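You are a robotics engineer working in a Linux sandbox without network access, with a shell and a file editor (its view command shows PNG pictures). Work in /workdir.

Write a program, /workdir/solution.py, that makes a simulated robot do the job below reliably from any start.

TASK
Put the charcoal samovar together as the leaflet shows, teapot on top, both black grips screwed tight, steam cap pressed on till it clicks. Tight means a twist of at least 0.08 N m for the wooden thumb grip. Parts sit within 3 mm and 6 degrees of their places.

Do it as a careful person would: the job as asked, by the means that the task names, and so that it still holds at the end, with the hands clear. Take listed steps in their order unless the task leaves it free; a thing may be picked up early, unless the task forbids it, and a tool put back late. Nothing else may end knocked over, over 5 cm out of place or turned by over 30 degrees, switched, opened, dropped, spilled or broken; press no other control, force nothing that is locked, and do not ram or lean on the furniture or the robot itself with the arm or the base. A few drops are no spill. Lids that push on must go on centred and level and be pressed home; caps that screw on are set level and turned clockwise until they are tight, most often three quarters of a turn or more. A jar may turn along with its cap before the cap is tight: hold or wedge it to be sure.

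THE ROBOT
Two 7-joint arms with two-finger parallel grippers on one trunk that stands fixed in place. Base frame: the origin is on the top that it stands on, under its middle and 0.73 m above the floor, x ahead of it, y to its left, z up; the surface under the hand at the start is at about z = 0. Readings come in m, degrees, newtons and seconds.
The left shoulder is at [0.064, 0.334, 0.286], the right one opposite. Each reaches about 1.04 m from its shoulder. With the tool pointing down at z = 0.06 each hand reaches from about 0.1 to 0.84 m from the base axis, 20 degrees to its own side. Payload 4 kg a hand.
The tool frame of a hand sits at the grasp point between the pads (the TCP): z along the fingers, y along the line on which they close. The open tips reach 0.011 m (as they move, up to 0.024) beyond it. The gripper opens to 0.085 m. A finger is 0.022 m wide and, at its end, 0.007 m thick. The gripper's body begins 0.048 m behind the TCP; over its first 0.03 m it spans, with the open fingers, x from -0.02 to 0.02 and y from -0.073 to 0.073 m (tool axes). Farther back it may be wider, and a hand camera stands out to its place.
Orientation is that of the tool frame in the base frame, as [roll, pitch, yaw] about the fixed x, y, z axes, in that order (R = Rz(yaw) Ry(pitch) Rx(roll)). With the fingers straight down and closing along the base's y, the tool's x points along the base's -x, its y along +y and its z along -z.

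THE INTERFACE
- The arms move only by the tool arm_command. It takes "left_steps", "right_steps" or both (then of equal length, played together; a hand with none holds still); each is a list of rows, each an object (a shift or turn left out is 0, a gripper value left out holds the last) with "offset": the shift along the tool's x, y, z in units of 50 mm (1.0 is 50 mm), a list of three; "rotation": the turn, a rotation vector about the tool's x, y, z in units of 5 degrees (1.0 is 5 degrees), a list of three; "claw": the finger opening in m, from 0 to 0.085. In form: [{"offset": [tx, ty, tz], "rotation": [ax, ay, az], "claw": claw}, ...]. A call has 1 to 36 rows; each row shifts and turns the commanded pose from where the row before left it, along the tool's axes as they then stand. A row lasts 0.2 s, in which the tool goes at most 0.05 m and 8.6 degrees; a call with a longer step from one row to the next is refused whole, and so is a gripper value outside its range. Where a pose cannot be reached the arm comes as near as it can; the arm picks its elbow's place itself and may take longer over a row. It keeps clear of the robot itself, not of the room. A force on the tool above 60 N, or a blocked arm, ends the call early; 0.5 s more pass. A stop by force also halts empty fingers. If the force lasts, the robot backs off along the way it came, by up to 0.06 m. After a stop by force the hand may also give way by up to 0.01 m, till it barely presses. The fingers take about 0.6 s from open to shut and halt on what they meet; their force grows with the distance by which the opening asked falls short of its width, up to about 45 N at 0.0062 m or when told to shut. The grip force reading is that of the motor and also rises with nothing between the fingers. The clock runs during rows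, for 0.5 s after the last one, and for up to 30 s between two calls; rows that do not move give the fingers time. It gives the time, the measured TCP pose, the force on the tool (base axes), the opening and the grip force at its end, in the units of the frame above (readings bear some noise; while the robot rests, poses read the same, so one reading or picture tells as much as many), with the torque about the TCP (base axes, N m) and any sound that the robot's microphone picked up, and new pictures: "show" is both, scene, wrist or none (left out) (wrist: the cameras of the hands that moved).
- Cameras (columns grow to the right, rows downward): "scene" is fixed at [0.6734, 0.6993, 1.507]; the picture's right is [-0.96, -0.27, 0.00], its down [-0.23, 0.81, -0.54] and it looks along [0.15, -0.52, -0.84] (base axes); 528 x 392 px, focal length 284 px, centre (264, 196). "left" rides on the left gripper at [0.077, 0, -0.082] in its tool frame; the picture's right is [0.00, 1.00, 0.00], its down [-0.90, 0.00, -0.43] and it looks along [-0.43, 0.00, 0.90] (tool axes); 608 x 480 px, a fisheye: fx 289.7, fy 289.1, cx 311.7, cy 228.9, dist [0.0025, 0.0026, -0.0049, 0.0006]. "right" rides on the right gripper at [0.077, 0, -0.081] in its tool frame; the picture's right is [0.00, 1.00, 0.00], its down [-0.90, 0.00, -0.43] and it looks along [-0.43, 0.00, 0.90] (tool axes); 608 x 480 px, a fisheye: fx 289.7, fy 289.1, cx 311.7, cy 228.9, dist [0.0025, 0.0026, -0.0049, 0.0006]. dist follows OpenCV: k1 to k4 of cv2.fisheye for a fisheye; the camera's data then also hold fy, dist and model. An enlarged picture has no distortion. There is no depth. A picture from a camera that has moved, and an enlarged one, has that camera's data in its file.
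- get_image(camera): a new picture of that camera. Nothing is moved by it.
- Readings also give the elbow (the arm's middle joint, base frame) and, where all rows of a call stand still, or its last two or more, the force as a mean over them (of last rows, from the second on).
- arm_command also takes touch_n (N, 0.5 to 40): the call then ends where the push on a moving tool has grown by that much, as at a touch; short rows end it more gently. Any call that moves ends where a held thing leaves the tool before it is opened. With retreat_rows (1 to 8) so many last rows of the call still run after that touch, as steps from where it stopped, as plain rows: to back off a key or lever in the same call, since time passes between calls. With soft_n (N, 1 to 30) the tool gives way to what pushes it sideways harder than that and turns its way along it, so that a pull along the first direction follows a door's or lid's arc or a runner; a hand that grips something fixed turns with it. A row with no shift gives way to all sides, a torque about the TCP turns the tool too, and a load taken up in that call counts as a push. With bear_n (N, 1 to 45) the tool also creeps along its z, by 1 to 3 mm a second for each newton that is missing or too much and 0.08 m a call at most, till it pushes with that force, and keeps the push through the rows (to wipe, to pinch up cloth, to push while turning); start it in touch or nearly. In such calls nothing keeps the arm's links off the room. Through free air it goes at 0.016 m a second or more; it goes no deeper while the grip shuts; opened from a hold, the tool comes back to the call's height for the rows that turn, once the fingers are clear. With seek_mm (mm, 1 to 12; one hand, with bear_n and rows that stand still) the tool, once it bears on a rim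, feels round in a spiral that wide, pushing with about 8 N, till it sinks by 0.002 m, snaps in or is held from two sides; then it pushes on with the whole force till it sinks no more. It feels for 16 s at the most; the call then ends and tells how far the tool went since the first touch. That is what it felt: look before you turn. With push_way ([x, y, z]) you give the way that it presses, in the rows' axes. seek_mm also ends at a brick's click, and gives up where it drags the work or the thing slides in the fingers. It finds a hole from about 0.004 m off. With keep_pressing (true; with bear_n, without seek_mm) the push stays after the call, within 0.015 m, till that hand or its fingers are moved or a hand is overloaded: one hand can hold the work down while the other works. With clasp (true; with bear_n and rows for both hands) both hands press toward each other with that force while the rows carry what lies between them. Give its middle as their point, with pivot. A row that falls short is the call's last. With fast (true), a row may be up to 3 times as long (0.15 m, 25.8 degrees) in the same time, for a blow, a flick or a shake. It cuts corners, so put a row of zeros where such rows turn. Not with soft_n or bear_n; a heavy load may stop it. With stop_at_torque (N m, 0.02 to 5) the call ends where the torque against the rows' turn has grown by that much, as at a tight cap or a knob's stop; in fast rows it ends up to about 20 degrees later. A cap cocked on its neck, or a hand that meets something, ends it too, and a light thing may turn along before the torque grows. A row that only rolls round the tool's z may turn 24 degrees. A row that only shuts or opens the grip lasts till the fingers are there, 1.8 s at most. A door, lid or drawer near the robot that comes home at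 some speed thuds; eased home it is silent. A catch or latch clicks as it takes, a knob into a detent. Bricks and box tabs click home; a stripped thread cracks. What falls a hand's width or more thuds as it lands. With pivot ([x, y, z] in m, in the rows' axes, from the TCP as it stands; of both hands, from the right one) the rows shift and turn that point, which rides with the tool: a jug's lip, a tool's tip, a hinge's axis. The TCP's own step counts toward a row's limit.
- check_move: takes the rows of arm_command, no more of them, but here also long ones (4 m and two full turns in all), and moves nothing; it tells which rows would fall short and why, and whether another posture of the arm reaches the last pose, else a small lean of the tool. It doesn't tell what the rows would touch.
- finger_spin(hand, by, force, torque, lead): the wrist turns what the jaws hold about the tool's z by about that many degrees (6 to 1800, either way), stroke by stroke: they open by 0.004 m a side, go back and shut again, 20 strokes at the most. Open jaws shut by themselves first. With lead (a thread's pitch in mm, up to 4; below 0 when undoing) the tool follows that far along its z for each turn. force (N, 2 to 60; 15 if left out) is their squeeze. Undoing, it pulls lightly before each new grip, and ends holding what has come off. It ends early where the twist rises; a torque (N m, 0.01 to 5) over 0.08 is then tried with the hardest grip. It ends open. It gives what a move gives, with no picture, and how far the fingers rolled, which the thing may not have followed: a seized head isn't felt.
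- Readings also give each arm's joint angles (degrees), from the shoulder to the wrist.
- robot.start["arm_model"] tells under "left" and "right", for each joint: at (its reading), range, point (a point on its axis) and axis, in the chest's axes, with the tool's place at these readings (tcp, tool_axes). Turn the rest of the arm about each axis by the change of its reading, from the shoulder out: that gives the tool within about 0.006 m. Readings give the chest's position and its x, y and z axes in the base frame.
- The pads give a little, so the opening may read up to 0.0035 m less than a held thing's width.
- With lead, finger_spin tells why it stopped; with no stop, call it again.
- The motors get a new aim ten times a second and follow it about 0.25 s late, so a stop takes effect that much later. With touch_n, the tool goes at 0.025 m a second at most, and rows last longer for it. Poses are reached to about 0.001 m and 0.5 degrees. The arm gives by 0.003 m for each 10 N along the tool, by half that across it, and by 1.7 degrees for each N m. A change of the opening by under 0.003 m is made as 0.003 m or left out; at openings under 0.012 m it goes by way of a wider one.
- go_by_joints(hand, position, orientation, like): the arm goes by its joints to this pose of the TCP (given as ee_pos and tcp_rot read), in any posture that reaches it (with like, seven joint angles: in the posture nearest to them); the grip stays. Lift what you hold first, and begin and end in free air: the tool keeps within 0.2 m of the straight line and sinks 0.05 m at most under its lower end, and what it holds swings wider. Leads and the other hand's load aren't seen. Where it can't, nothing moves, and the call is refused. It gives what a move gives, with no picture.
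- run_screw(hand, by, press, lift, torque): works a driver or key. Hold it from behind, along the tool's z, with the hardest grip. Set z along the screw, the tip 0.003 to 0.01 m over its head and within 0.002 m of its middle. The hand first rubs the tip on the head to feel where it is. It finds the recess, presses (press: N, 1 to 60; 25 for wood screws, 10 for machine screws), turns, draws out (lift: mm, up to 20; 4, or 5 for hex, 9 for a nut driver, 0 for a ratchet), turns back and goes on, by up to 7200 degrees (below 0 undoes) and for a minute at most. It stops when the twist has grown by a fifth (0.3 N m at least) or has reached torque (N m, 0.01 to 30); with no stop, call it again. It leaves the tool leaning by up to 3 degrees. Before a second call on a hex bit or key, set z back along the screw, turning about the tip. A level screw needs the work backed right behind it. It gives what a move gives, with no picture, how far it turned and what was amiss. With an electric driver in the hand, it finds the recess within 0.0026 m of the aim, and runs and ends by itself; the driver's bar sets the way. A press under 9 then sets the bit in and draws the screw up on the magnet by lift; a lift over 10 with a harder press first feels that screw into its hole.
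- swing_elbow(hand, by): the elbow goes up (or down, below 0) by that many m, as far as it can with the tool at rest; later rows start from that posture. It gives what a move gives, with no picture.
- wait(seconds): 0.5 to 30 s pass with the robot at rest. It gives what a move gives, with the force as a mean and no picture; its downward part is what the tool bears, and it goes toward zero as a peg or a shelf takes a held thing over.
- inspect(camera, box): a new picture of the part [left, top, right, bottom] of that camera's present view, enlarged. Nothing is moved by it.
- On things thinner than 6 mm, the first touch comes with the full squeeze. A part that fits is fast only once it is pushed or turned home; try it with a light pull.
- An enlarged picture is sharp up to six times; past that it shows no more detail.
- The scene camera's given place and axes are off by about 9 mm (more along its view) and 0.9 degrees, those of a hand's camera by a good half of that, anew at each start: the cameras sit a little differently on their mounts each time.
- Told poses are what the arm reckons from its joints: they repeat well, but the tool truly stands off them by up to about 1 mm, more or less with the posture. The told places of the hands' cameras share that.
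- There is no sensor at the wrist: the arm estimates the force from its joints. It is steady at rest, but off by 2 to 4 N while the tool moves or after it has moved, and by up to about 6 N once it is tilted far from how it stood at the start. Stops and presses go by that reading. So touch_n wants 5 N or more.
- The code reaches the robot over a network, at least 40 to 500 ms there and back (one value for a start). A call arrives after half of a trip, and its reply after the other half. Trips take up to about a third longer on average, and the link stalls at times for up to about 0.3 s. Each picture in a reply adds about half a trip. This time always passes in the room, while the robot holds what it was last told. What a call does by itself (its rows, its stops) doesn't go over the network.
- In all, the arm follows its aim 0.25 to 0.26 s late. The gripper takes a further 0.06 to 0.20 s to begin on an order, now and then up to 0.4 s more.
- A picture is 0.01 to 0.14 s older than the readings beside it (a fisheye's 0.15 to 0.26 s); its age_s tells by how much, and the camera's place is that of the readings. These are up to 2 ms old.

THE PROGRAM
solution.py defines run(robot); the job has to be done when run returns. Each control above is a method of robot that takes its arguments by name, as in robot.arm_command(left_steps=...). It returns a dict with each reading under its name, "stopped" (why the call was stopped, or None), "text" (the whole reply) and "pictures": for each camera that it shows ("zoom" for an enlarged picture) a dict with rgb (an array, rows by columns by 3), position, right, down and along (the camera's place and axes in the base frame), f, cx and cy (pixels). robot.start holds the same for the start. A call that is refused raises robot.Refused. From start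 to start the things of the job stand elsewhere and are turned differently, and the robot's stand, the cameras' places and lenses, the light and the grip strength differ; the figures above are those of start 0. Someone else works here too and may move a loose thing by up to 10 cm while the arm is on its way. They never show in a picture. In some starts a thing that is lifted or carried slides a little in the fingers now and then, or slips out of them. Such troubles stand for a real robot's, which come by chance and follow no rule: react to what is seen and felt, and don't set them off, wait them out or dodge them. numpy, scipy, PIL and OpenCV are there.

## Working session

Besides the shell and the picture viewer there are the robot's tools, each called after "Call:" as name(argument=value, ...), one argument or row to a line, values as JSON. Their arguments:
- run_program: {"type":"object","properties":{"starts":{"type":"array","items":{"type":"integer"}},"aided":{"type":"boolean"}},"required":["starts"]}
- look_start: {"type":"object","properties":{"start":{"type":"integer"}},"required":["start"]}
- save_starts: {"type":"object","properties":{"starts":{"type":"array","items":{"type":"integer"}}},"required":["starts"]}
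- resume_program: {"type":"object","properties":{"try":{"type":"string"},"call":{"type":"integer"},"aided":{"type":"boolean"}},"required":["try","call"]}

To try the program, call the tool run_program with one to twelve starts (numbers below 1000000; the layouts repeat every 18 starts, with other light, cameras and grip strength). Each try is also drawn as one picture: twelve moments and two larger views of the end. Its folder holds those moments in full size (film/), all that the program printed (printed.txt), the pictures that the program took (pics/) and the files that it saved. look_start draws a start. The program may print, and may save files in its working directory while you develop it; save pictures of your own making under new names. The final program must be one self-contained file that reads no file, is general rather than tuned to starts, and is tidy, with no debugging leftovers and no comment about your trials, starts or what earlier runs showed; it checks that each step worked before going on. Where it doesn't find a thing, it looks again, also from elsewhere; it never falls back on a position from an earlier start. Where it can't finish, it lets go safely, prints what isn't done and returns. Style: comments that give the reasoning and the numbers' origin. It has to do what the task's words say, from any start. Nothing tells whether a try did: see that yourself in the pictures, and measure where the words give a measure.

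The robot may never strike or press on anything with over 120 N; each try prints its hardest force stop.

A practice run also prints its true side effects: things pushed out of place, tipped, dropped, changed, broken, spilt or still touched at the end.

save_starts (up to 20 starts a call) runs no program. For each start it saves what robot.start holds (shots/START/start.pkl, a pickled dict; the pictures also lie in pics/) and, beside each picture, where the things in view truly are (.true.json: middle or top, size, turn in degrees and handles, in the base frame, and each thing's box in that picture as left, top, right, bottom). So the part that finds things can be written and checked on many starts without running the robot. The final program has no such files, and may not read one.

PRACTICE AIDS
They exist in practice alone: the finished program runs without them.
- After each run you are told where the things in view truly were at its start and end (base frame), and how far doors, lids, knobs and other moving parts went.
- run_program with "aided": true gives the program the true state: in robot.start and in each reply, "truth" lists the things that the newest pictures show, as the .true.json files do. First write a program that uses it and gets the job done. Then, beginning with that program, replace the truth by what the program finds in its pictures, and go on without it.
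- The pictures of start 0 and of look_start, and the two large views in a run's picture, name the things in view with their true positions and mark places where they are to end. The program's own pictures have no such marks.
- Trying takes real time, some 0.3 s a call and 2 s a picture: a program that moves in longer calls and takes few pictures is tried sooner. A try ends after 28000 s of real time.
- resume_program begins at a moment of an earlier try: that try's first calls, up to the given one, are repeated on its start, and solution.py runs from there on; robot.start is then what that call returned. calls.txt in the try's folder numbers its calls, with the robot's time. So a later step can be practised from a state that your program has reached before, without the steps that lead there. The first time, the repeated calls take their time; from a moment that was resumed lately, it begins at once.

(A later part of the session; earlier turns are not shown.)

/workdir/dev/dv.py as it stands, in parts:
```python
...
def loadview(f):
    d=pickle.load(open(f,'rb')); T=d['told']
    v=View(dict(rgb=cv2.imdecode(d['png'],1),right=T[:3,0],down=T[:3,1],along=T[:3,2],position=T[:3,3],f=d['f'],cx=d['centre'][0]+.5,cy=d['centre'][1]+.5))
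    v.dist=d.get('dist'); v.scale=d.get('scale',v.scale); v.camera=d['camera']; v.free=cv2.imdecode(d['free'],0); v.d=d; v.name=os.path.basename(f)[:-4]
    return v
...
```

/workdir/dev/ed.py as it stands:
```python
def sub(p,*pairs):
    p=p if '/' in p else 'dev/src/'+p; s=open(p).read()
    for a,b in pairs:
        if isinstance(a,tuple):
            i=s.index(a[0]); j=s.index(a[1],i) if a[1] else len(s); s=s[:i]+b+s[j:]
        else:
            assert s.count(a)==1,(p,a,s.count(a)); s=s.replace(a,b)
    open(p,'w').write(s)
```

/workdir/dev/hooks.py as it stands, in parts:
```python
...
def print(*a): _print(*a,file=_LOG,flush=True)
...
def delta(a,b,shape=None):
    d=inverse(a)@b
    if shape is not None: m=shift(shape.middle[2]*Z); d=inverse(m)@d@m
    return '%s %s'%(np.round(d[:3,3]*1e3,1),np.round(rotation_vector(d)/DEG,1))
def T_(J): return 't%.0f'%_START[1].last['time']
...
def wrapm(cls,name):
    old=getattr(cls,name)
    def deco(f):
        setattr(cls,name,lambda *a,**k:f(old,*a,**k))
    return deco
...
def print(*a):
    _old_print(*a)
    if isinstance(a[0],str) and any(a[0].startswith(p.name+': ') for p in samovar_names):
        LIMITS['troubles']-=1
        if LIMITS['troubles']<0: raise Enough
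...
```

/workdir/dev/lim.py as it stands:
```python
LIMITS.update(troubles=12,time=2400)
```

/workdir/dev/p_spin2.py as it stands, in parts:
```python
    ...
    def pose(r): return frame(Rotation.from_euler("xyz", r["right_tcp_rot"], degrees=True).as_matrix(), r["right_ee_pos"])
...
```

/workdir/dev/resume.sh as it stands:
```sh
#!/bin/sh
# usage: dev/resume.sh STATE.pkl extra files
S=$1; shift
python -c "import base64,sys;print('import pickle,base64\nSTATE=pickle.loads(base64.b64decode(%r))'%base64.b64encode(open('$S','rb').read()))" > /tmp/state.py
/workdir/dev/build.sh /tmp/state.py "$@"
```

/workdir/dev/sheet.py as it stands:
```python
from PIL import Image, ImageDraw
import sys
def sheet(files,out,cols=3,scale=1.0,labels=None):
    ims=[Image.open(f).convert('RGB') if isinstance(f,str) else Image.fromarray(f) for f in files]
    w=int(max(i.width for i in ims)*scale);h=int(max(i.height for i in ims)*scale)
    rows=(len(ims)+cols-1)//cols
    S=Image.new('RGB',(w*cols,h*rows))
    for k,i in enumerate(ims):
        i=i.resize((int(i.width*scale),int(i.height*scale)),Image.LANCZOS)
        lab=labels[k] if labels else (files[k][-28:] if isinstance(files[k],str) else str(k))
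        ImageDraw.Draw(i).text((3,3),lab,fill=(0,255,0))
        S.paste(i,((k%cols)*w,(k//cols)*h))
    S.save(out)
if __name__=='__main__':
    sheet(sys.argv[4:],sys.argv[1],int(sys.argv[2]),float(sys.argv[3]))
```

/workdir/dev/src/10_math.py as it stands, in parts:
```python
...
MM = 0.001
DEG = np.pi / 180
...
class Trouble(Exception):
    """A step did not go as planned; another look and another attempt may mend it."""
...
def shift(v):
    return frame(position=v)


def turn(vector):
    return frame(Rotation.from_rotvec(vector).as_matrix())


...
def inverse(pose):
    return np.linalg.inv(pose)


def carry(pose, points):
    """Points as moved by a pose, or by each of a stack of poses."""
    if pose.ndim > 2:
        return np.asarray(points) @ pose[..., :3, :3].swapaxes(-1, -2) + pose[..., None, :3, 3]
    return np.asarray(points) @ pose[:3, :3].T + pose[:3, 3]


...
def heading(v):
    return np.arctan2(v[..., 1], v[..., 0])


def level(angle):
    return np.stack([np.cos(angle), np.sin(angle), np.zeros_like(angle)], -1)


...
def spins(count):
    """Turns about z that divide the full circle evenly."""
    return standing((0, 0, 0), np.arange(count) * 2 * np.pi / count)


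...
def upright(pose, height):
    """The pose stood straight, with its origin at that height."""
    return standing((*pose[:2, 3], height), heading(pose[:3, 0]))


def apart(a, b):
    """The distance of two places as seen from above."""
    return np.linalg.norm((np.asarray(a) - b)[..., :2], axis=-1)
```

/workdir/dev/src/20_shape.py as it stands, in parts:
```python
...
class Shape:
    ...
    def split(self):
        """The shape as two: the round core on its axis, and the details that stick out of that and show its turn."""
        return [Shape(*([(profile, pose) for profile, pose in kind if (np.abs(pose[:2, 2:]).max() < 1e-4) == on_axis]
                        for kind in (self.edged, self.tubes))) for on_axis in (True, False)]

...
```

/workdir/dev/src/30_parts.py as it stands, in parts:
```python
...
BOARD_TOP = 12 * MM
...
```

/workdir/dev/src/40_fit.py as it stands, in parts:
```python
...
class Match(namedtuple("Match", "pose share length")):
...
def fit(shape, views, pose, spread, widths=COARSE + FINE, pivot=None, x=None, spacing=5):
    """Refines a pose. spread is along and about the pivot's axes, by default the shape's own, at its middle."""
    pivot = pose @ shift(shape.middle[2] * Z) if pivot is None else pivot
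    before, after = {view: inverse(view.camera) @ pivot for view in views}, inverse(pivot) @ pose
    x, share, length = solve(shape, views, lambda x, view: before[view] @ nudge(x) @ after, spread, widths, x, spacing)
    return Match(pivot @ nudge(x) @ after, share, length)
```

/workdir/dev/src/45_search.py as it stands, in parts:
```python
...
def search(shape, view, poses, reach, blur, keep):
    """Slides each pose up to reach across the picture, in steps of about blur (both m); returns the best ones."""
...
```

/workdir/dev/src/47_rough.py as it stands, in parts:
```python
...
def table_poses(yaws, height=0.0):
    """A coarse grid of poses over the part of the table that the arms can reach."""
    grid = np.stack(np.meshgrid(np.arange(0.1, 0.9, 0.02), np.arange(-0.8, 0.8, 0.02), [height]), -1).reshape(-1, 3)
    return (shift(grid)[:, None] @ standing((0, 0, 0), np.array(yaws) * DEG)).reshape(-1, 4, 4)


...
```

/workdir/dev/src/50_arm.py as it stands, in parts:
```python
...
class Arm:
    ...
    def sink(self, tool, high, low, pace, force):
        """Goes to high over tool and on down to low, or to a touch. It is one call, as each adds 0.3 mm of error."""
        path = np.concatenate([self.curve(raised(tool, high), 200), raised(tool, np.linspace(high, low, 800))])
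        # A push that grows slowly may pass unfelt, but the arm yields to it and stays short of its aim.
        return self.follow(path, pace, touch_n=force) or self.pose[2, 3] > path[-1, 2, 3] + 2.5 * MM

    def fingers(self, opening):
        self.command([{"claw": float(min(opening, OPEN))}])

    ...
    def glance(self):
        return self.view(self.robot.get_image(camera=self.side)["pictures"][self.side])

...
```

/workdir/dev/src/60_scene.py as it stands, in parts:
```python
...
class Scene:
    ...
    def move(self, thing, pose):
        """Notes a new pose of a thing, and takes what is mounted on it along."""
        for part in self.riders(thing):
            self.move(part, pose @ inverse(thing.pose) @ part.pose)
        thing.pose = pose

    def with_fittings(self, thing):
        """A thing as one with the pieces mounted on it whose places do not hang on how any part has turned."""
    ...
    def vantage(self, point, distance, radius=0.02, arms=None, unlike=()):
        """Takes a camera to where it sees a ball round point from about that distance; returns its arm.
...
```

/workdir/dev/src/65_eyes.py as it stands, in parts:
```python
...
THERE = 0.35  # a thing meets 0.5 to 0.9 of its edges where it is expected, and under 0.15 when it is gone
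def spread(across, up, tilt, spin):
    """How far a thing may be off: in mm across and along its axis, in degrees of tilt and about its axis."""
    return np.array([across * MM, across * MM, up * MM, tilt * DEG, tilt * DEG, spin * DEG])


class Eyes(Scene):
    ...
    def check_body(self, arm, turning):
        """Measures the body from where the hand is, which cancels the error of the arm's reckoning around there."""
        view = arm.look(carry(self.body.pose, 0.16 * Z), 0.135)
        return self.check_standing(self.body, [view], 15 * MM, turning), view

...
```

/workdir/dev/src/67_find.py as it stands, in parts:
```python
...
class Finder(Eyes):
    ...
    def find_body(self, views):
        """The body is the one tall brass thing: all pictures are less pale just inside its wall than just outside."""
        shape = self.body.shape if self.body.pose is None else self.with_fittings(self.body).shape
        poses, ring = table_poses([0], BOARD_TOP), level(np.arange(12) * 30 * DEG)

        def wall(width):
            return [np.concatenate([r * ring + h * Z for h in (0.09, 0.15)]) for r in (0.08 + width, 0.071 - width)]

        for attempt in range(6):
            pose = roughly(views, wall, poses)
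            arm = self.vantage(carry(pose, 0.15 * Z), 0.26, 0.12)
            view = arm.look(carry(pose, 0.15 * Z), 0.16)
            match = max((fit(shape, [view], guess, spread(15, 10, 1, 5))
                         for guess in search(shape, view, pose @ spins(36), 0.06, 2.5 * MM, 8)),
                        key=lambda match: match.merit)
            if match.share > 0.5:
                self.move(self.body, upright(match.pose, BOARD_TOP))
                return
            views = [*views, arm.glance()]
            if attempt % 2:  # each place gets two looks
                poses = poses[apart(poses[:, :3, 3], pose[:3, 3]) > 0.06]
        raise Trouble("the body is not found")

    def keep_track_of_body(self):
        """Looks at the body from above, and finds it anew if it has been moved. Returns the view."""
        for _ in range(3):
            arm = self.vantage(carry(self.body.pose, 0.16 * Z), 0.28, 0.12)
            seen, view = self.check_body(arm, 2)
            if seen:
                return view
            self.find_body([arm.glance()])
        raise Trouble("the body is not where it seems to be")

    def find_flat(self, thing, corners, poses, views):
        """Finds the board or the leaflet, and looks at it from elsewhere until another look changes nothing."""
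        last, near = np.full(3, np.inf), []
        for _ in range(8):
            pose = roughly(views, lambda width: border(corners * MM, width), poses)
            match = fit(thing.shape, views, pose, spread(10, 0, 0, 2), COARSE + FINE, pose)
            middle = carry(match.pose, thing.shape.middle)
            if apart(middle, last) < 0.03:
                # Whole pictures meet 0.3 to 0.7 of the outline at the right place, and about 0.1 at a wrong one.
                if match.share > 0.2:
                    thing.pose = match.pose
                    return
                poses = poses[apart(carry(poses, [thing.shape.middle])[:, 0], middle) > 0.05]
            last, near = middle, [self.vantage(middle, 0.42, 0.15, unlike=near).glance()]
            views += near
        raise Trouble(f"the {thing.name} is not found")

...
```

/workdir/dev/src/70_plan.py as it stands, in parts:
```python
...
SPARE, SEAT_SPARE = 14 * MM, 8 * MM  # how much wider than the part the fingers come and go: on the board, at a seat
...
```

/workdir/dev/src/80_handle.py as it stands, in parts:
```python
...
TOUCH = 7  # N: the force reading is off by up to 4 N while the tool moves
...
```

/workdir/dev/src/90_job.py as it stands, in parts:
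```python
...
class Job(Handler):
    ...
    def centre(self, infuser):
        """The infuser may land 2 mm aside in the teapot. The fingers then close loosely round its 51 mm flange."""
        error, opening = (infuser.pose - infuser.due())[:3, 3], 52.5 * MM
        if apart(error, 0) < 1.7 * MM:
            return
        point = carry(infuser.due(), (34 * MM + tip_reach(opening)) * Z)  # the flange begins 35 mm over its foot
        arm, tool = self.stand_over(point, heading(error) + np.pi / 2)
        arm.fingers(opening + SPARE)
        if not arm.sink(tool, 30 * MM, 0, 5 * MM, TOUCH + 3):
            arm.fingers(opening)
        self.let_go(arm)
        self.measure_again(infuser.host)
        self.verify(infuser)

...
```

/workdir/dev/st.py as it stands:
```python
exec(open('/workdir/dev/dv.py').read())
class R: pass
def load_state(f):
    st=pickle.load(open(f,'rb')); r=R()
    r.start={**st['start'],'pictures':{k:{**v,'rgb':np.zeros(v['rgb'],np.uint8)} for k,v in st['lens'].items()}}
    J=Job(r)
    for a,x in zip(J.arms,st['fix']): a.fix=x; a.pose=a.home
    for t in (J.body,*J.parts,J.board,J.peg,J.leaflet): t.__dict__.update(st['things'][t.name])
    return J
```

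View /tmp/a.png

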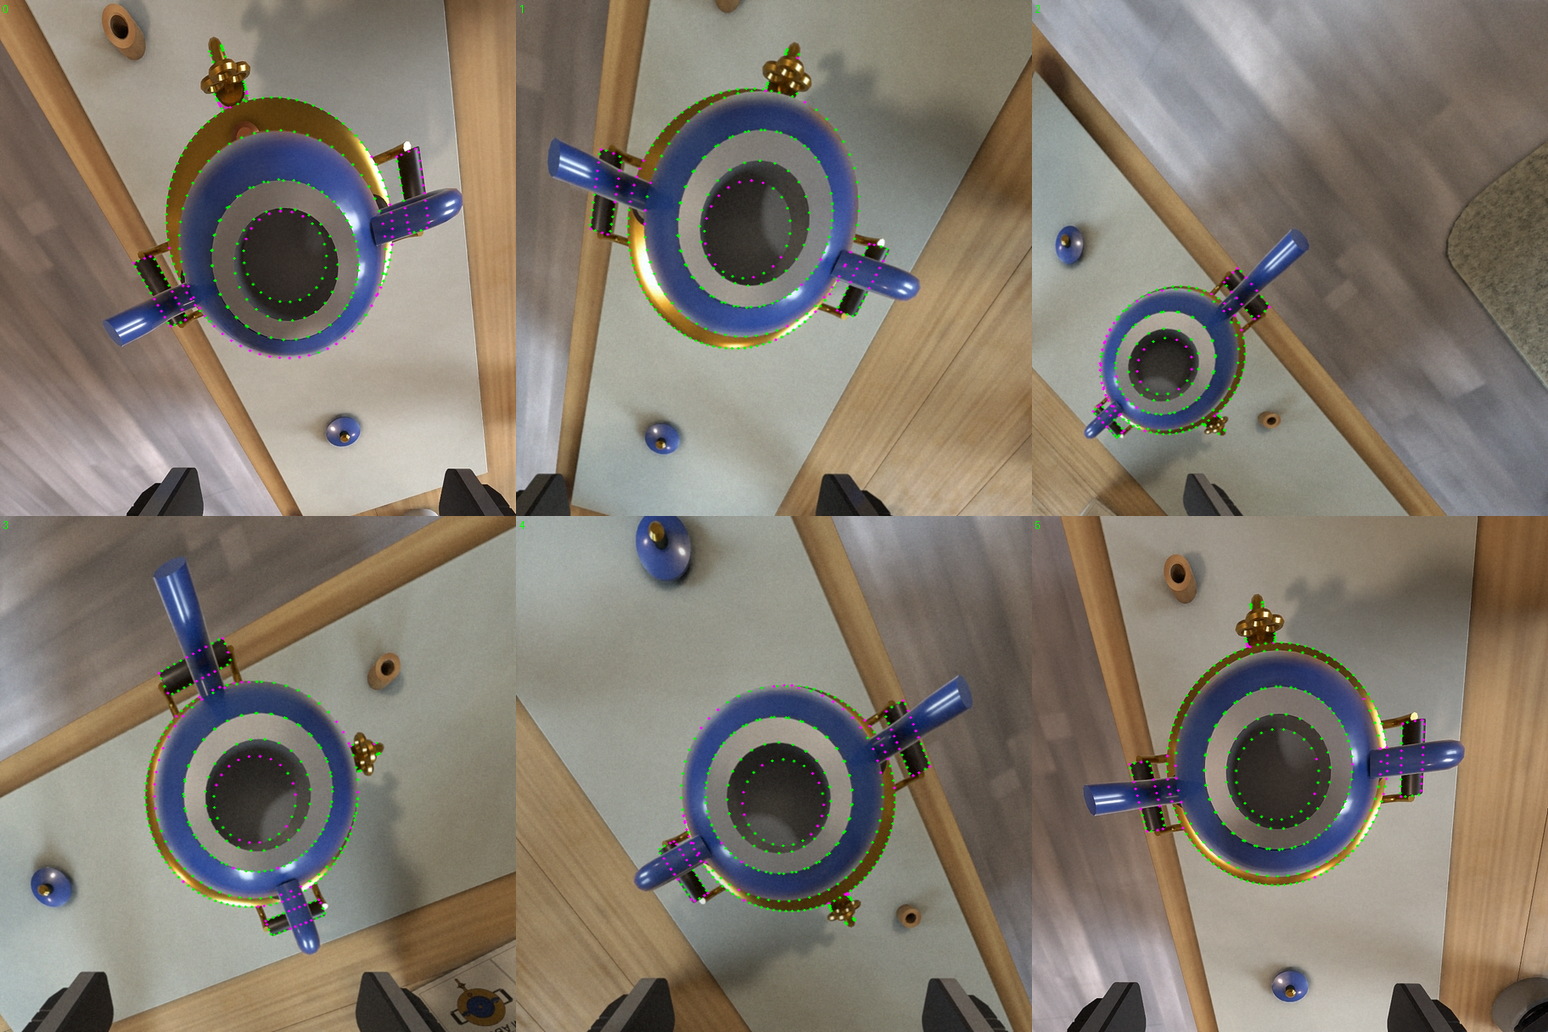

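```bash
cd /workdir && python - <<'EOF'
exec(open('dev/ed.py').read())
sub('67_find.py',
('''        shape = self.body.shape if self.body.pose is None else self.with_fittings(self.body).shape
        poses, ring = table_poses([0], BOARD_TOP), level(np.arange(12) * 30 * DEG)
''','''        shape, poses, ring = self.body.shape, table_poses([0], BOARD_TOP), level(np.arange(12) * 30 * DEG)
        if self.body.pose is not None:  # it has been moved, and things are moved by 10 cm at most
            shape = self.with_fittings(self.body).shape
            poses = poses[apart(poses[:, :3, 3], self.body.pose[:3, 3]) < 0.14]
'''),
(('    def keep_track_of_body','    def find_flat'),'''    def keep_track_of_body(self):
        """Looks at the body from above. If a look from elsewhere fails too, it is found anew. Returns the view."""
        failed, glances = [], []
        for _ in range(5):
            arm = self.vantage(carry(self.body.pose, 0.16 * Z), 0.28, 0.12, unlike=failed)
            seen, view = self.check_body(arm, 2)
            if seen:
                return view
            failed.append(view)
            glances.append(arm.glance())
            if len(failed) == 2:
                self.find_body(glances)
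                failed.clear()
        raise Trouble("the body is not where it seems to be")

'''))
sub('90_job.py',
('''        arm.fingers(opening + SPARE)
        if not arm.sink(tool, 30 * MM, 0, 5 * MM, TOUCH + 3):
            arm.fingers(opening)
''','''        arm.fingers(opening + SPARE)
        infuser.doubted = True
        if not arm.sink(tool, 30 * MM, 0, 5 * MM, TOUCH + 3):
            arm.fingers(opening)
'''))
EOF
cat > dev/e35.py <<'EOF'
# pretend the body was moved: shift the believed pose, then run keep_track_of_body
def _test(J):
    true=J.body.pose.copy()
    for d,a in (((0.07,0.05,0),20),((-0.03,0.09,0),-35),((0.02,-0.02,0),5)):
        J.move(J.body,shift(np.array(d))@true@turn(Z*a*DEG))
        try: J.keep_track_of_body(); print(T_(J),'REFOUND',delta(true,J.body.pose))
        except Trouble as e: print('TROUBLE',e); J.move(J.body,true)
    raise Enough
@wrapm(Job,'advance')
def _(old,self,part): _test(self)
EOF
sh dev/resume.sh runs/051_start115/state_482_leaf_infuser.pkl dev/truthscene.py dev/hooks.py dev/lim.py dev/e35.py; tail -3 runs/051_start115/calls.txt
```

```text
2333 lines
480 1026.7 s check_move
481 1028.9 s arm_command
482 1029.0 s inspect
```

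Call:
resume_program(
  try="051_start115",
  call=482,
  aided=true,
)

```text
start 115: the program ran to its end; ended at 1108 s after 81 calls; force stops 0; side effects: none; picture: runs/052_start115/film.png
truly, at the start (base frame, m): charcoal samovar middle [0.488, -0.152, 0.112], turned -141.0 degrees; tap key middle [0.658, -0.022, 0.042], turned -120.0 degrees; ring cover middle [0.636, -0.306, 0.025], turned 133.0 degrees; chimney damper middle [0.674, -0.468, 0.025], turned 66.0 degrees; teapot crown middle [0.235, 0.14, 0.035], turned -166.0 degrees; brewing teapot middle [0.315, -0.023, 0.045], turned 155.0 degrees; leaf infuser middle [0.44, 0.216, 0.031], turned -135.0 degrees; teapot cover middle [0.548, 0.053, 0.027], turned 76.0 degrees; wooden thumb grip middle [0.803, -0.21, 0.025], turned 106.0 degrees; wooden thumb grip middle [0.866, -0.277, 0.025], turned 174.0 degrees; steam cap middle [0.723, -0.101, 0.021], turned -95.0 degrees; samovar leaflet middle [0.447, -0.474, 0.133], turned 130.0 degrees; samovar board middle [0.515, -0.097, 0.018], turned 133.0 degrees
truly, at the end (base frame, m): charcoal samovar middle [0.488, -0.152, 0.112], turned -141.0 degrees; tap key middle [0.444, -0.098, 0.12], turned -141.0 degrees; ring cover middle [0.506, -0.176, 0.184], turned -142.0 degrees; teapot crown middle [0.506, -0.176, 0.22], turned -172.0 degrees; brewing teapot middle [0.506, -0.176, 0.27], turned -144.0 degrees; leaf infuser middle [0.44, 0.216, 0.031], turned -135.0 degrees; teapot cover middle [0.548, 0.053, 0.027], turned 76.0 degrees; wooden thumb grip middle [0.463, -0.211, 0.196], turned 129.0 degrees; wooden thumb grip middle [0.55, -0.142, 0.196], turned 178.0 degrees; steam cap middle [0.472, -0.133, 0.192],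 turned -87.0 degrees; samovar leaflet middle [0.447, -0.474, 0.133], turned 130.0 degrees; samovar board middle [0.515, -0.097, 0.018], turned 133.0 degrees
['TROUBLE the body is not found', 'END t1107 cpu 31']
```

```bash
cd /workdir && cat runs/052_start115/log.txt; ls runs/052_start115/pics | grep zoom.png | tr '\n' ' '; cd runs/052_start115/pics; python ../../../dev/sheet.py /tmp/a.png 6 0.42 $(ls *zoom.png | head -24)
```

```text
  001_samovar_body sh 0.05 len 98 d [-5.  -7.7  0. ] [0.  0.  0.8] TRUE [64.9 58.1] 21
  003_samovar_body sh 0.06 len 112 d [-1.9  2.6  0. ] [0.  0.  0.4] TRUE [72.1 50.2] 21
TROUBLE the body is not found
  012_samovar_body sh 0.05 len 92 d [ 4.2  5.1 -0. ] [0.  0.  1.1] TRUE [-34.8  84.5] -34
  014_samovar_body sh 0.06 len 144 d [1.3 0.3 0. ] [ 0.   0.  -4.1] TRUE [-32.4  89.5] -39
  016_samovar_body sh 0.64 len 1417 d [ 0.3  1.4 -0. ] [ 0.  0. -0.] TRUE [-0.2 -0.9] 0
t1077 REFOUND [-0.2  1.2 -0. ] [0.  0.  0.1]
  017_samovar_body sh 0.16 len 348 d [  0.6 -10.7   0. ] [0.  0.  2.4] TRUE [ 11.1 -12.8] 8
  019_samovar_body sh 0.10 len 261 d [ -1.5 -14.2  -0. ] [0.  0.  2.3] TRUE [10.1 -8.9] 8
TROUBLE the body is not found
END t1107 cpu 31
534_zoom.png 537_zoom.png 541_zoom.png 545_zoom.png 551_zoom.png 555_zoom.png 559_zoom.png 563_zoom.png 567_zoom.png 571_zoom.png 575_zoom.png 579_zoom.png 582_zoom.png 585_zoom.png 589_zoom.png 593_zoom.png 597_zoom.png 601_zoom.png 606_zoom.png 611_zoom.png 615_zoom.png 
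```

View /tmp/a.png

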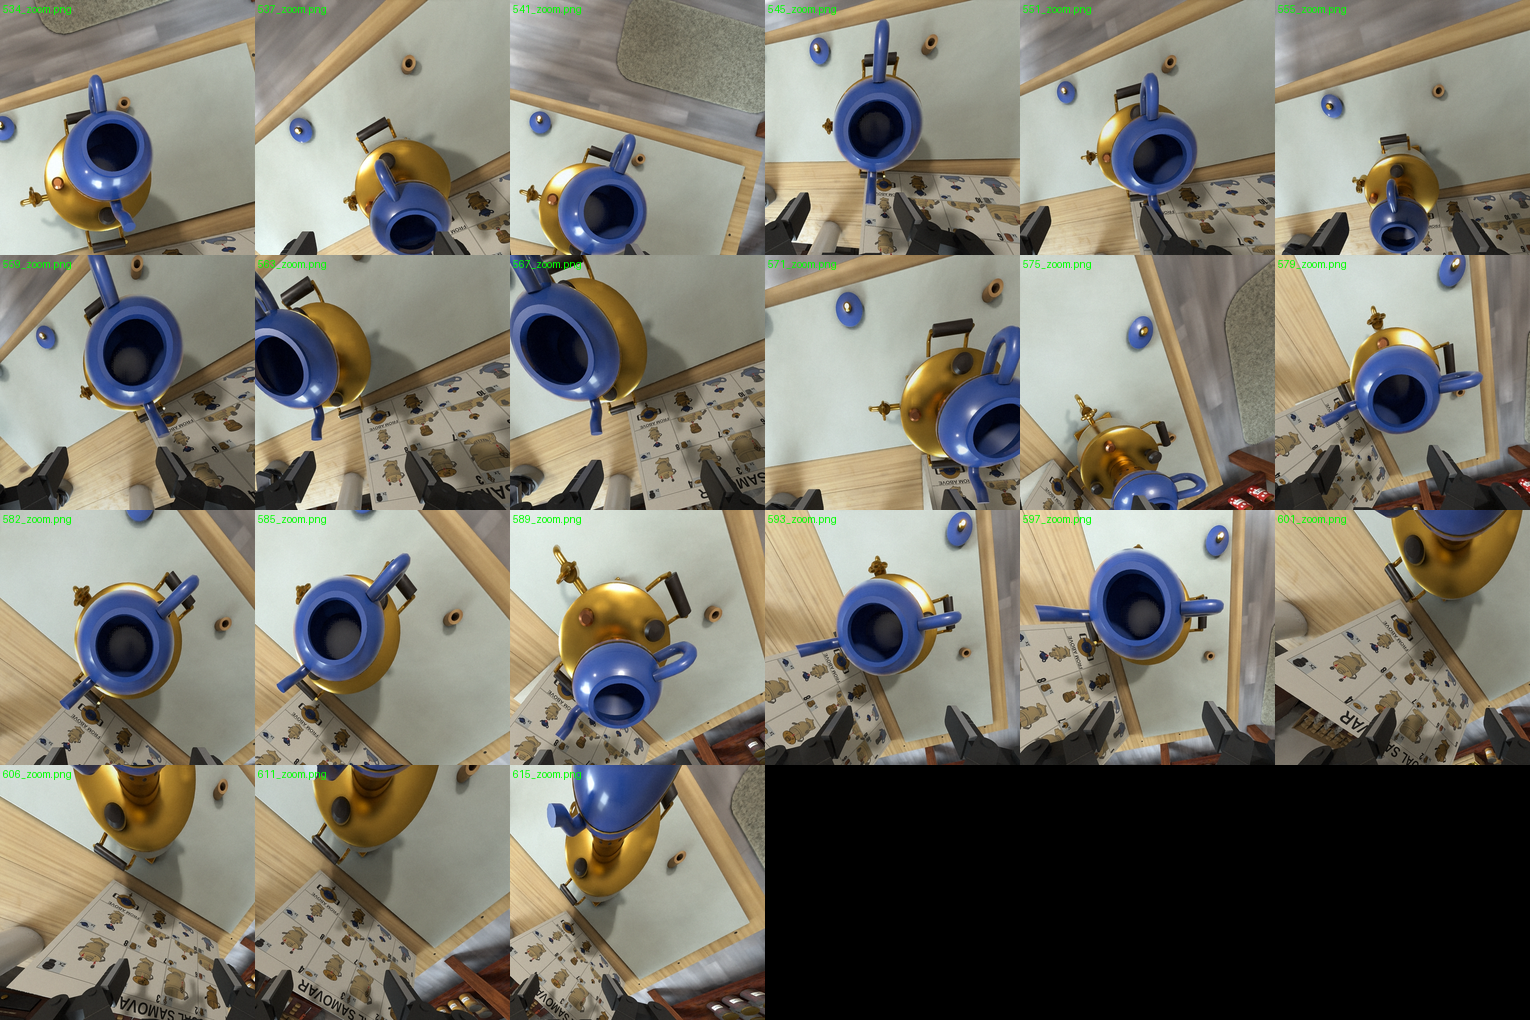

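```bash
cd /workdir && cat dev/src/45_search.py dev/src/20_shape.py; ls runs/052_start115/*.pkl; grep -n "^FAR\|^MOUNT" dev/src/*.py
```

```text
def covered(view, clouds, margin):
    """The part of a picture that convex clouds of points (camera's axes) cover, widened by margin (px)."""
    mask = np.zeros_like(view.free)
    for points in clouds:
        points = points[points[:, 2] > 0.015]
        if len(points) > 2:
            cv2.fillConvexPoly(mask, cv2.convexHull(view.pixels(points).round().astype(np.int32)), 1)
    return cv2.dilate(mask, np.ones((2 * margin + 1,) * 2, np.uint8)) > 0


def hide_hand(view, opening):
    """Marks the part of a picture that the camera's own hand covers."""
    to_camera = inverse(view.camera) @ view.told @ inverse(MOUNT)
    view.free[covered(view, [carry(to_camera, bar_points(bar, 15)) for bar in hand_bars(opening)],
                      int(0.004 * view.f) + 1)] = 0


def edge_maps(view, cell):
    """For each of twelve directions, how clearly a sharp edge with that normal passes each cell of the picture."""
    sx, sy = view.slopes
    xx, xy, yy = (cv2.GaussianBlur((a * b).sum(2), (0, 0), 1.0) for a, b in ((sx, sx), (sx, sy), (sy, sy)))
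    size = np.sqrt((sx * sx + sy * sy).sum(2))
    sharp = np.maximum(size - cv2.GaussianBlur(size, (0, 0), 3.0), 0)
    sure = sharp ** 2 / (sharp ** 2 + (2 * view.grain) ** 2) * view.free
    spin = np.hypot(xx - yy, 2 * xy) + 1e-6
    maps = []
    for k in range(12):
        agreement = ((xx - yy) * np.cos(k * np.pi / 6) + 2 * xy * np.sin(k * np.pi / 6)) / spin
        wide = cv2.dilate(sure * np.maximum(agreement, 0) ** 4, np.ones((cell, cell), np.uint8))
        maps.append(cv2.GaussianBlur(wide, (0, 0), 0.6 * cell)[::cell, ::cell])
    maps = np.array(maps, np.float32)
    # Texture answers in all directions; taking off the mean keeps it from passing for an outline.
    return maps - 0.5 * maps.mean(0)


def search(shape, view, poses, reach, blur, keep):
    """Slides each pose up to reach across the picture, in steps of about blur (both m); returns the best ones."""
    to_camera = inverse(view.camera)
    scale = view.f / (to_camera @ poses[0])[2, 3]
    cell = max(2, round(blur * scale))
    n = max(1, round(reach * scale / cell))
    if cell not in view.maps:
        view.maps[cell] = edge_maps(view, cell)
    maps = np.pad(view.maps[cell], ((0, 0), (n, n + 1), (n, n + 1)))
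    windows = np.lib.stride_tricks.sliding_window_view(maps, (2 * n + 1, 2 * n + 1), (1, 2))
    found = []
    for pose in poses:
        seen = to_camera @ pose
        _, pixel, across, length, outer = view.outline(shape, seen, 2.5 * cell)
        if len(pixel) < 6:
            continue
        column, row = (pixel / cell).round().astype(int).T
        bins = (np.arctan2(across[:, 1], across[:, 0]) / np.pi * 12).round().astype(int) % 12
        weight = length * (1 + outer)
        score = np.tensordot(weight, windows[bins, row, column], 1) / weight.sum() ** 0.75
        r, c = np.unravel_index(score.argmax(), score.shape)
        slide = np.array([c - n, r - n, 0]) * cell * seen[2, 3] / view.f
        # Sliding changes the side from which the thing is seen, so it is turned along with the line of sight.
        spin = swing(seen[:3, 3], seen[:3, 3] + slide)[:3, :3]
        found.append((score.max(), view.camera @ frame(spin @ seen[:3, :3], seen[:3, 3] + slide)))
    return [pose for _, pose in sorted(found, key=lambda f: -f[0])[:keep]]


def directions(count):
    """Unit vectors spread evenly over the sphere, from straight up to straight down."""
    z, t = np.linspace(1, -1, count), np.arange(count) * np.pi * (3 - np.sqrt(5))
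    return np.column_stack([np.sqrt(1 - z * z) * np.cos(t), np.sqrt(1 - z * z) * np.sin(t), z])


# ---------------------------------------------------------------- shapes and the edges that they show

def lathe(profile, at=(0, 0, 0), axis=Z):
    """A turned piece. Its closed profile is (radius, height) pairs in mm: out along the foot, up, and back in."""
    return np.reshape(profile, (-1, 2)) * MM, shift(np.array(at) * MM) @ swing(Z, unit(axis))


def rod(a, b, radius):
    length = np.linalg.norm(np.subtract(b, a))
    return lathe([0, 0, radius, 0, radius, length, 0, length], a, np.subtract(b, a))


def bent_rod(corners, radius):
    return [rod(a, b, radius) for a, b in zip(corners, corners[1:])]


def block(low, high, pose=np.eye(4)):
    """A box between two opposite corners (mm), as half its size and the pose of its middle."""
    return np.subtract(high, low) * MM / 2, pose @ shift(np.add(high, low) * MM / 2)


FAR = 30 * MM  # gaps wider than this are all alike


class Shape:
    """A rigid thing of turned pieces, tubes (their ends draw no edge), wires (edges only) and blocks (bulk only).

    Corners of a profile that turn by less than blunt degrees look rounded, and show only where they form the outline.
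    """

    def __init__(self, pieces=(), tubes=(), wires=(), blocks=(), blunt=40):
        self.blunt, self.edged, self.tubes = blunt * DEG, pieces, tubes
        self.pieces, self.wires, self.blocks = [*pieces, *tubes], np.reshape(wires, (-1, 2, 3)) * MM, blocks
        rings, bands = [], []
        cloud = [carry(pose, half * np.array(list(itertools.product((-1, 1), repeat=3)))) for half, pose in blocks]
        for k, (profile, pose) in enumerate(self.pieces):
            cloud.append(carry(pose, np.concatenate([r * level(np.arange(0, 2 * np.pi, min(0.008 / r, 0.5))) + z * Z
                                                     for r, z in profile if r > 0])))
            ahead = np.roll(profile, -1, 0)
            normal = unit((ahead - profile) @ [[0, -1], [1, 0]])
            for i, (r, z) in enumerate(profile):
                if max(r, ahead[i, 0]) > 0:
                    bands.append([*pose[:3, 3], *pose[:3, 2], r, z, *ahead[i], *normal[i]])
                if r > 0 and k < len(pieces):
                    rings.append((pose, r, z, normal[i - 1], normal[i]))
        self.rings, self.bands, self.sampled = rings, np.reshape(bands, (-1, 12)), {}
        self.clouds, self.cloud = cloud, np.concatenate(cloud)
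        self.low, self.high = self.cloud.min(0), self.cloud.max(0)
        self.middle = (self.low + self.high) / 2
        self.radius = np.linalg.norm(self.cloud - self.middle, axis=1).max()

    def split(self):
        """The shape as two: the round core on its axis, and the details that stick out of that and show its turn."""
        return [Shape(*([(profile, pose) for profile, pose in kind if (np.abs(pose[:2, 2:]).max() < 1e-4) == on_axis]
                        for kind in (self.edged, self.tubes))) for on_axis in (True, False)]

    def distance(self, points):
        """How far points (own axes) are outside the shape, up to FAR; below zero inside."""
        gap = np.full(len(points), FAR)
        near = np.flatnonzero(((points > self.low - FAR) & (points < self.high + FAR)).all(1))
        for profile, pose in self.pieces if len(near) else ():
            x, y, z = ((points[near] - pose[:3, 3]) @ pose[:3, :3]).T
            flat = np.column_stack([np.hypot(x, y), z])
            close = ((flat > profile.min(0) - FAR) & (flat < profile.max(0) + FAR)).all(1)
            dr, dz = flat[close].T[..., None] - profile.T[:, None]
            run_r, run_z = (np.roll(profile, -1, 0) - profile).T
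            s = np.clip((dr * run_r + dz * run_z) / (run_r ** 2 + run_z ** 2), 0, 1)
            # A point is inside the profile if an odd number of its sides lie farther out at that height.
            walls_beyond = (((dz < 0) != (dz < run_z)) & ((dr * run_z < dz * run_r) == (run_z > 0))).sum(1)
            here = np.hypot(dr - s * run_r, dz - s * run_z).min(1) * (1 - 2 * (walls_beyond % 2))
            gap[near[close]] = np.minimum(gap[near[close]], here)
        for half, pose in self.blocks:
            over = np.abs((points[near] - pose[:3, 3]) @ pose[:3, :3]) - half
            gap[near] = np.minimum(gap[near], np.linalg.norm(np.maximum(over, 0), axis=1) + np.minimum(over.max(1), 0))
        return gap

    def ring_points(self, step):
        """Points round every corner of the profiles, with their tangents and the normals of the two faces there."""
        if step not in self.sampled:
            out = [np.zeros((0, 4, 3))]
            for pose, r, z, before, after in self.rings:
                t = np.linspace(0, 2 * np.pi, max(8, int(2 * np.pi * r / step)), endpoint=False)[:, None]
                outward, axis = np.cos(t) * pose[:3, 0] + np.sin(t) * pose[:3, 1], pose[:3, 2]
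                out.append(np.stack([pose[:3, 3] + r * outward + z * axis, np.cross(axis, outward),
                                     before[0] * outward + before[1] * axis,
                                     after[0] * outward + after[1] * axis], 1))
            self.sampled[step] = np.concatenate(out).transpose(1, 0, 2)
        return self.sampled[step]

    def hits(self, eye, points):
        """Where the rays from eye (0) through points (1) meet the surface: (rays, bands, 2), inf for a miss."""
        centre, axis, (r0, z0, r1, z1, nr, nz) = self.bands[:, :3], self.bands[:, 3:6], self.bands[:, 6:].T
        ray, off = points - eye, eye - centre
        # Each band lies on the cone nr * r = k0 + k1 * t along a ray; squared, that is a quadratic in t.
        z_eye, z_ray = (off * axis).sum(1), ray @ axis.T
        rr = (ray * ray).sum(1)[:, None] - z_ray ** 2, ray @ off.T - z_eye * z_ray, (off * off).sum(1) - z_eye ** 2
        k0, k1 = nr * r0 + nz * (z0 - z_eye), -nz * z_ray
        a, b, c = nr ** 2 * rr[0] - k1 ** 2, nr ** 2 * rr[1] - k0 * k1, nr ** 2 * rr[2] - k0 ** 2
        square = np.where(np.abs(nr) < 1e-6, 0, b * b - a * c)
        out = []
        for sign in (-1, 1):
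            t = (-b + sign * np.sqrt(np.maximum(square, 0))) / (a + 1e-30)
            dr = np.sqrt(np.maximum(rr[0] * t * t + 2 * rr[1] * t + rr[2], 0)) - r0
            dz = z_eye + t * z_ray - z0
            along = (dr * (r1 - r0) + dz * (z1 - z0)) / ((r1 - r0) ** 2 + (z1 - z0) ** 2)
            real = (square >= 0) & (t > 0) & (along >= 0) & (along <= 1) & (np.abs(dr * nr + dz * nz) < 1e-5)
            out.append(np.where(real, t, np.inf))
        return np.stack(out, 2)

    def edges(self, eye, step):
        """The edges seen from eye (own axes), about step apart: points, tangents, outward normals, is-outline."""
        step = 1.25 ** round(np.log(step) / np.log(1.25))
        point, tangent, before, after = self.ring_points(step)
        front = [((eye - point) * n).sum(1) > 0 for n in (before, after)]
        keep = (front[0] != front[1]) | (front[0] & ((before * after).sum(1) < np.cos(self.blunt)))
        found = [(point[keep], tangent[keep], unit(before + after)[keep])]
        for band in self.bands:  # an outward band draws the two lines along which the view grazes it
            centre, axis, (r0, z0, r1, z1, nr, nz) = band[:3], band[3:6], band[6:]
            height = (eye - centre) @ axis
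            toward = eye - centre - height * axis
            graze = (nr * r0 - nz * (height - z0)) / (nr * np.linalg.norm(toward) + 1e-12)
            count = round(np.hypot(r1 - r0, z1 - z0) / step)
            if nr > 0 and abs(graze) < 1 and count:
                toward, s = unit(toward), (np.arange(count)[:, None] + 0.5) / count
                sideways = np.sqrt(1 - graze ** 2) * np.cross(axis, toward)
                for outward in (graze * toward + sideways, graze * toward - sideways):
                    run = (r1 - r0) * outward + (z1 - z0) * axis
                    found.append((centre + r0 * outward + z0 * axis + s * run, unit(run) + 0 * s,
                                  nr * outward + nz * axis + 0 * s))
        for a, b in self.wires:
            count = max(1, round(np.linalg.norm(b - a) / step))
            s = (np.arange(count)[:, None] + 0.5) / count
            found.append((a + s * (b - a), unit(b - a) + 0 * s, Z + 0 * s))
        point, tangent, normal = (np.concatenate(v) for v in zip(*found))
        first = self.hits(eye, point + 0.08 * MM * normal).min((1, 2), initial=np.inf)
        seen = first > 1
        return point[seen], tangent[seen], normal[seen], np.isinf(first[seen])

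runs/052_start115/001_samovar_body.pkl
runs/052_start115/002_glance_right.pkl
runs/052_start115/003_samovar_body.pkl
runs/052_start115/004_glance_right.pkl
runs/052_start115/005_glance_right.pkl
runs/052_start115/006_glance_right.pkl
runs/052_start115/007_glance_right.pkl
runs/052_start115/008_glance_right.pkl
runs/052_start115/009_glance_right.pkl
runs/052_start115/010_glance_right.pkl
runs/052_start115/011_glance_right.pkl
runs/052_start115/012_samovar_body.pkl
runs/052_start115/013_glance_right.pkl
runs/052_start115/014_samovar_body.pkl
runs/052_start115/015_glance_right.pkl
runs/052_start115/016_samovar_body.pkl
runs/052_start115/017_samovar_body.pkl
runs/052_start115/018_glance_right.pkl
runs/052_start115/019_samovar_body.pkl
runs/052_start115/020_glance_right.pkl
runs/052_start115/021_glance_right.pkl
runs/052_start115/022_glance_right.pkl
runs/052_start115/023_glance_right.pkl
runs/052_start115/024_glance_right.pkl
runs/052_start115/025_glance_right.pkl
runs/052_start115/026_glance_right.pkl
runs/052_start115/027_glance_right.pkl
runs/052_start115/028_glance_right.pkl
dev/src/20_shape.py:23:FAR = 30 * MM  # gaps wider than this are all alike
dev/src/35_hand.py:8:MOUNT = frame(np.column_stack([Y, unit([-0.9028, 0, -0.43]), unit([-0.43, 0, 0.9028])]), (0.0769, 0, -0.0818))
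```

```bash
cd /workdir && export OMP_NUM_THREADS=1 && cat > dev/t33.py <<'EOF'
exec(open('/workdir/dev/st.py').read())
def seek(self,view):
    whole, steps = self.with_fittings(self.body), np.arange(-0.1, 0.11, 0.025)
    core = whole.shape.split()[0]
    places = shift(np.stack(np.meshgrid(steps, steps, [0]), -1).reshape(-1, 3)) @ self.body.pose
    best = None
    m = max((fit(core, [view], upright(guess, BOARD_TOP), spread(10, 0, 0, 0)) for guess in search(core, view, places, 15 * MM, 2.5 * MM, 8)), key=lambda match: match.merit)
    m2 = max((fit(whole.shape, [view], upright(guess, BOARD_TOP), spread(3, 0, 0, 5)) for guess in search(whole.shape, view, m.pose @ spins(72), 3 * MM, 2.5 * MM, 8)), key=lambda match: match.merit)
    return m,m2
rnd=np.random.default_rng(1)
J=load_state('runs/051_start115/state_482_leaf_infuser.pkl'); true=J.body.pose.copy()
for f in sorted(glob.glob('runs/052_start115/*glance*.pkl')):
    v=loadview(f)
    J.move(J.body,shift(0.1*np.sqrt(rnd.uniform())*level(rnd.uniform(0,7)))@true@turn(Z*rnd.uniform(-1,1)))
    t=time.time(); m,m2=seek(J,v); d=inverse(true)@m2.pose
    print(v.name,'core %.2f %s'%(m.share,np.round((m.pose-true)[:2,3]*1e3,1)),'whole %.2f %.0f'%(m2.share,m2.merit),np.round(d[:2,3]*1e3,1),'%.1f'%(heading(d[:3,0])/DEG),'%.1fs'%(time.time()-t))
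EOF
python dev/t33.py; grep -n "def upright" -A8 dev/src/10_math.py
```

```text
002_glance_right core 0.24 [-52.9 -31.3] whole 0.17 -323 [62. -8.] 124.1 2.0s
004_glance_right core 0.20 [ 18.9 -15. ] whole 0.13 -351 [-4. 28.] -164.5 1.9s
005_glance_right core 0.22 [3.8 2.6] whole 0.53 425 [0.1 0.2] 0.1 1.8s
006_glance_right core 0.26 [-3.8 -8.9] whole 0.46 276 [ 2.3 -1.2] -179.1 1.8s
007_glance_right core 0.32 [  1.7 -28.3] whole 0.17 -276 [15.1 25.1] 172.2 1.9s
008_glance_right core 0.24 [ 1.5 -0.7] whole 0.57 599 [-0.1  0. ] -0.0 2.0s
009_glance_right core 0.18 [34.3 -6.3] whole 0.12 -308 [-24.6  28.3] -61.2 2.1s
010_glance_right core 0.20 [-21.   48.5] whole 0.22 -319 [-15.9 -52. ] -82.0 2.3s
011_glance_right core 0.19 [-18.1  33.3] whole 0.15 -406 [ -9.6 -39.8] -59.3 2.2s
013_glance_right core 0.25 [  8.7 -60.5] whole 0.16 -424 [33.8 49.7] 63.6 2.0s
015_glance_right core 0.29 [0.4 0.7] whole 0.54 512 [0.  0.2] 0.1 2.1s
018_glance_right core 0.20 [ 2.6 -0.4] whole 0.60 482 [-0.1  0.6] 0.1 1.7s
020_glance_right core 0.24 [  6.6 -66.3] whole 0.18 -372 [36.1 50.9] -152.5 2.0s
021_glance_right core 0.23 [-12.7 -10.7] whole 0.22 -249 [19.4 -0.2] 1.2 2.0s
022_glance_right core 0.20 [-13.2  -5.5] whole 0.23 -186 [ 10.7 -10.2] -5.6 2.0s
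023_glance_right core 0.29 [ 0.8 -2.8] whole 0.68 233 [-0.6  0.1] 0.2 2.3s
024_glance_right core 0.30 [ 0.2 -0.7] whole 0.62 278 [0.1 0.9] -0.3 2.4s
025_glance_right core 0.30 [-0.1 -0.7] whole 0.63 276 [0.2 0.9] -0.2 2.4s
026_glance_right core 0.30 [ 2.4 -1.1] whole 0.71 300 [-0.5  0.4] 0.1 2.4s
027_glance_right core 0.18 [-15.6  47.8] whole 0.13 -129 [ -6.6 -38.6] -37.6 2.4s
028_glance_right core 0.21 [-15.4  49.7] whole 0.21 -21 [-19.5 -48.2] -53.4 2.3s
123:def upright(pose, height):
124-    """The pose stood straight, with its origin at that height."""
125-    return standing((*pose[:2, 3], height), heading(pose[:3, 0]))
126-
127-
128-def apart(a, b):
129-    """The distance of two places as seen from above."""
130-    return np.linalg.norm((np.asarray(a) - b)[..., :2], axis=-1)
131-
```

```bash
cd /workdir && export OMP_NUM_THREADS=1 && sed -i 's/core = whole.shape.split()\[0\]/core = whole.shape/' dev/t33.py && python dev/t33.py
```

```text
002_glance_right core 0.50 [ 0. -1.] whole 0.61 552 [-0.1  0.3] -0.1 3.2s
004_glance_right core 0.52 [ 0.3 -0.4] whole 0.60 540 [-0.1  0.3] -0.2 3.0s
005_glance_right core 0.51 [ 0.  -0.1] whole 0.53 425 [0.1 0.2] 0.1 2.9s
006_glance_right core 0.49 [ 0.1 -0.1] whole 0.52 408 [-0.   0.3] 0.1 2.9s
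007_glance_right core 0.48 [-0.1 -0.5] whole 0.59 522 [-0. -0.] -0.4 3.0s
008_glance_right core 0.51 [ 0.1 -0.1] whole 0.57 598 [-0.1  0. ] -0.0 3.3s
009_glance_right core 0.50 [0.5 0. ] whole 0.60 558 [-0.2  0.9] -0.5 3.1s
010_glance_right core 0.64 [-0.1  0.6] whole 0.71 804 [-0.2  0.5] 0.2 3.6s
011_glance_right core 0.61 [ 0.3 -0.6] whole 0.65 585 [0.2 0.7] -0.1 3.3s
013_glance_right core 0.52 [0.1 0.1] whole 0.59 568 [-0.1  1. ] -0.4 3.2s
015_glance_right core 0.42 [ 0. -0.] whole 0.54 506 [0.  0.2] 0.1 3.3s
018_glance_right core 0.53 [-0.1  0.4] whole 0.60 483 [-0.1  0.6] 0.1 2.8s
020_glance_right core 0.56 [ 0.5 -1.2] whole 0.61 726 [0.3 1.1] -0.1 3.5s
021_glance_right core 0.52 [ 0.4 -0. ] whole 0.55 470 [-0.1  1.1] 0.2 3.1s
022_glance_right core 0.51 [0.4 0. ] whole 0.59 509 [-0.1 -0.3] 64.8 3.1s
023_glance_right core 0.50 [0.8 0.7] whole 0.68 228 [-0.6  0.1] 0.3 3.8s
024_glance_right core 0.46 [ 0.3 -0.7] whole 0.63 278 [0.1 0.9] -0.3 3.8s
025_glance_right core 0.38 [ 0.2 -0.6] whole 0.63 277 [0.2 0.9] -0.2 4.1s
026_glance_right core 0.50 [0.7 0.2] whole 0.70 295 [-0.5  0.4] 0.1 3.9s
027_glance_right core 0.60 [ 0.7 -0.9] whole 0.67 282 [0.1 1.1] -0.5 3.5s
028_glance_right core 0.50 [ 0.2 -0.3] whole 0.66 270 [-0.2  0.5] -0.5 3.5s
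```

```bash
cd /workdir && python - <<'EOF'
exec(open('dev/ed.py').read())
sub('67_find.py',
('''        shape, poses, ring = self.body.shape, table_poses([0], BOARD_TOP), level(np.arange(12) * 30 * DEG)
        if self.body.pose is not None:  # it has been moved, and things are moved by 10 cm at most
            shape = self.with_fittings(self.body).shape
            poses = poses[apart(poses[:, :3, 3], self.body.pose[:3, 3]) < 0.14]
''','''        shape, poses, ring = self.body.shape, table_poses([0], BOARD_TOP), level(np.arange(12) * 30 * DEG)
'''),
('''                self.move(self.body, upright(match.pose, BOARD_TOP))
''','''                self.body.pose = upright(match.pose, BOARD_TOP)
'''),
(('    def keep_track_of_body','    def find_flat'),'''    def follow_body(self, views):
        """Finds the body where it has been moved to, which is 10 cm off at most: first its place, then its heading."""
        shape, steps = self.with_fittings(self.body).shape, np.arange(-0.1, 0.11, 0.025)
        places = shift(np.stack(np.meshgrid(steps, steps, [0]), -1).reshape(-1, 3))
        match = Match(self.body.pose, 0, 0)
        for guesses, reach in ((lambda pose: places @ pose, 15 * MM), (lambda pose: pose @ spins(72), 3 * MM)):
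            match = max((fit(shape, views, upright(guess, BOARD_TOP), spread(10, 0, 0, 5)) for view in views
                         for guess in search(shape, view, guesses(match.pose), reach, 2.5 * MM, 5)),
                        key=lambda match: match.merit, default=match)
        if match.share > THERE:
            self.move(self.body, match.pose)

    def keep_track_of_body(self):
        """Looks at the body from above, or else from farther off and from other sides. Returns the view."""
        glances = []
        for _ in range(6):
            arm = self.vantage(carry(self.body.pose, 0.16 * Z), 0.34 if glances else 0.28, 0.12, unlike=glances[-1:])
            seen, view = self.check_body(arm, 2)
            if seen:
                return view
            glances.append(arm.glance())
            if len(glances) > 1:  # in any one view, the teapot may hide all that tells the body's heading
                self.follow_body(glances[-2:])
        raise Trouble("the body is not found")

'''))
EOF
sh dev/resume.sh runs/051_start115/state_482_leaf_infuser.pkl dev/truthscene.py dev/hooks.py dev/lim.py dev/e35.py
```

```text
2340 lines
```

Call:
resume_program(
  try="051_start115",
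  call=482,
  aided=true,
)

```text
start 115: the program ran to its end; ended at 1087 s after 33 calls; force stops 0; side effects: none; picture: runs/053_start115/film.png
truly, at the start (base frame, m): charcoal samovar middle [0.488, -0.152, 0.112], turned -141.0 degrees; tap key middle [0.658, -0.022, 0.042], turned -120.0 degrees; ring cover middle [0.636, -0.306, 0.025], turned 133.0 degrees; chimney damper middle [0.674, -0.468, 0.025], turned 66.0 degrees; teapot crown middle [0.235, 0.14, 0.035], turned -166.0 degrees; brewing teapot middle [0.315, -0.023, 0.045], turned 155.0 degrees; leaf infuser middle [0.44, 0.216, 0.031], turned -135.0 degrees; teapot cover middle [0.548, 0.053, 0.027], turned 76.0 degrees; wooden thumb grip middle [0.803, -0.21, 0.025], turned 106.0 degrees; wooden thumb grip middle [0.866, -0.277, 0.025], turned 174.0 degrees; steam cap middle [0.723, -0.101, 0.021], turned -95.0 degrees; samovar leaflet middle [0.447, -0.474, 0.133], turned 130.0 degrees; samovar board middle [0.515, -0.097, 0.018], turned 133.0 degrees
truly, at the end (base frame, m): charcoal samovar middle [0.488, -0.152, 0.112], turned -141.0 degrees; tap key middle [0.444, -0.098, 0.12], turned -141.0 degrees; ring cover middle [0.507, -0.176, 0.184], turned -142.0 degrees; teapot crown middle [0.506, -0.176, 0.22], turned -172.0 degrees; brewing teapot middle [0.506, -0.175, 0.27], turned -141.0 degrees; leaf infuser middle [0.44, 0.216, 0.031], turned -135.0 degrees; teapot cover middle [0.548, 0.053, 0.027], turned 76.0 degrees; wooden thumb grip middle [0.463, -0.211, 0.196], turned 129.0 degrees; wooden thumb grip middle [0.55, -0.142, 0.196], turned 178.0 degrees; steam cap middle [0.472, -0.133, 0.192], turned -87.0 degrees; samovar board middle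 [0.515, -0.097, 0.018], turned 133.0 degrees
['t1087 REFOUND [0.1 0.2 0. ] [ 0.   0.  -0.2]', 'END t1087 cpu 32']
```

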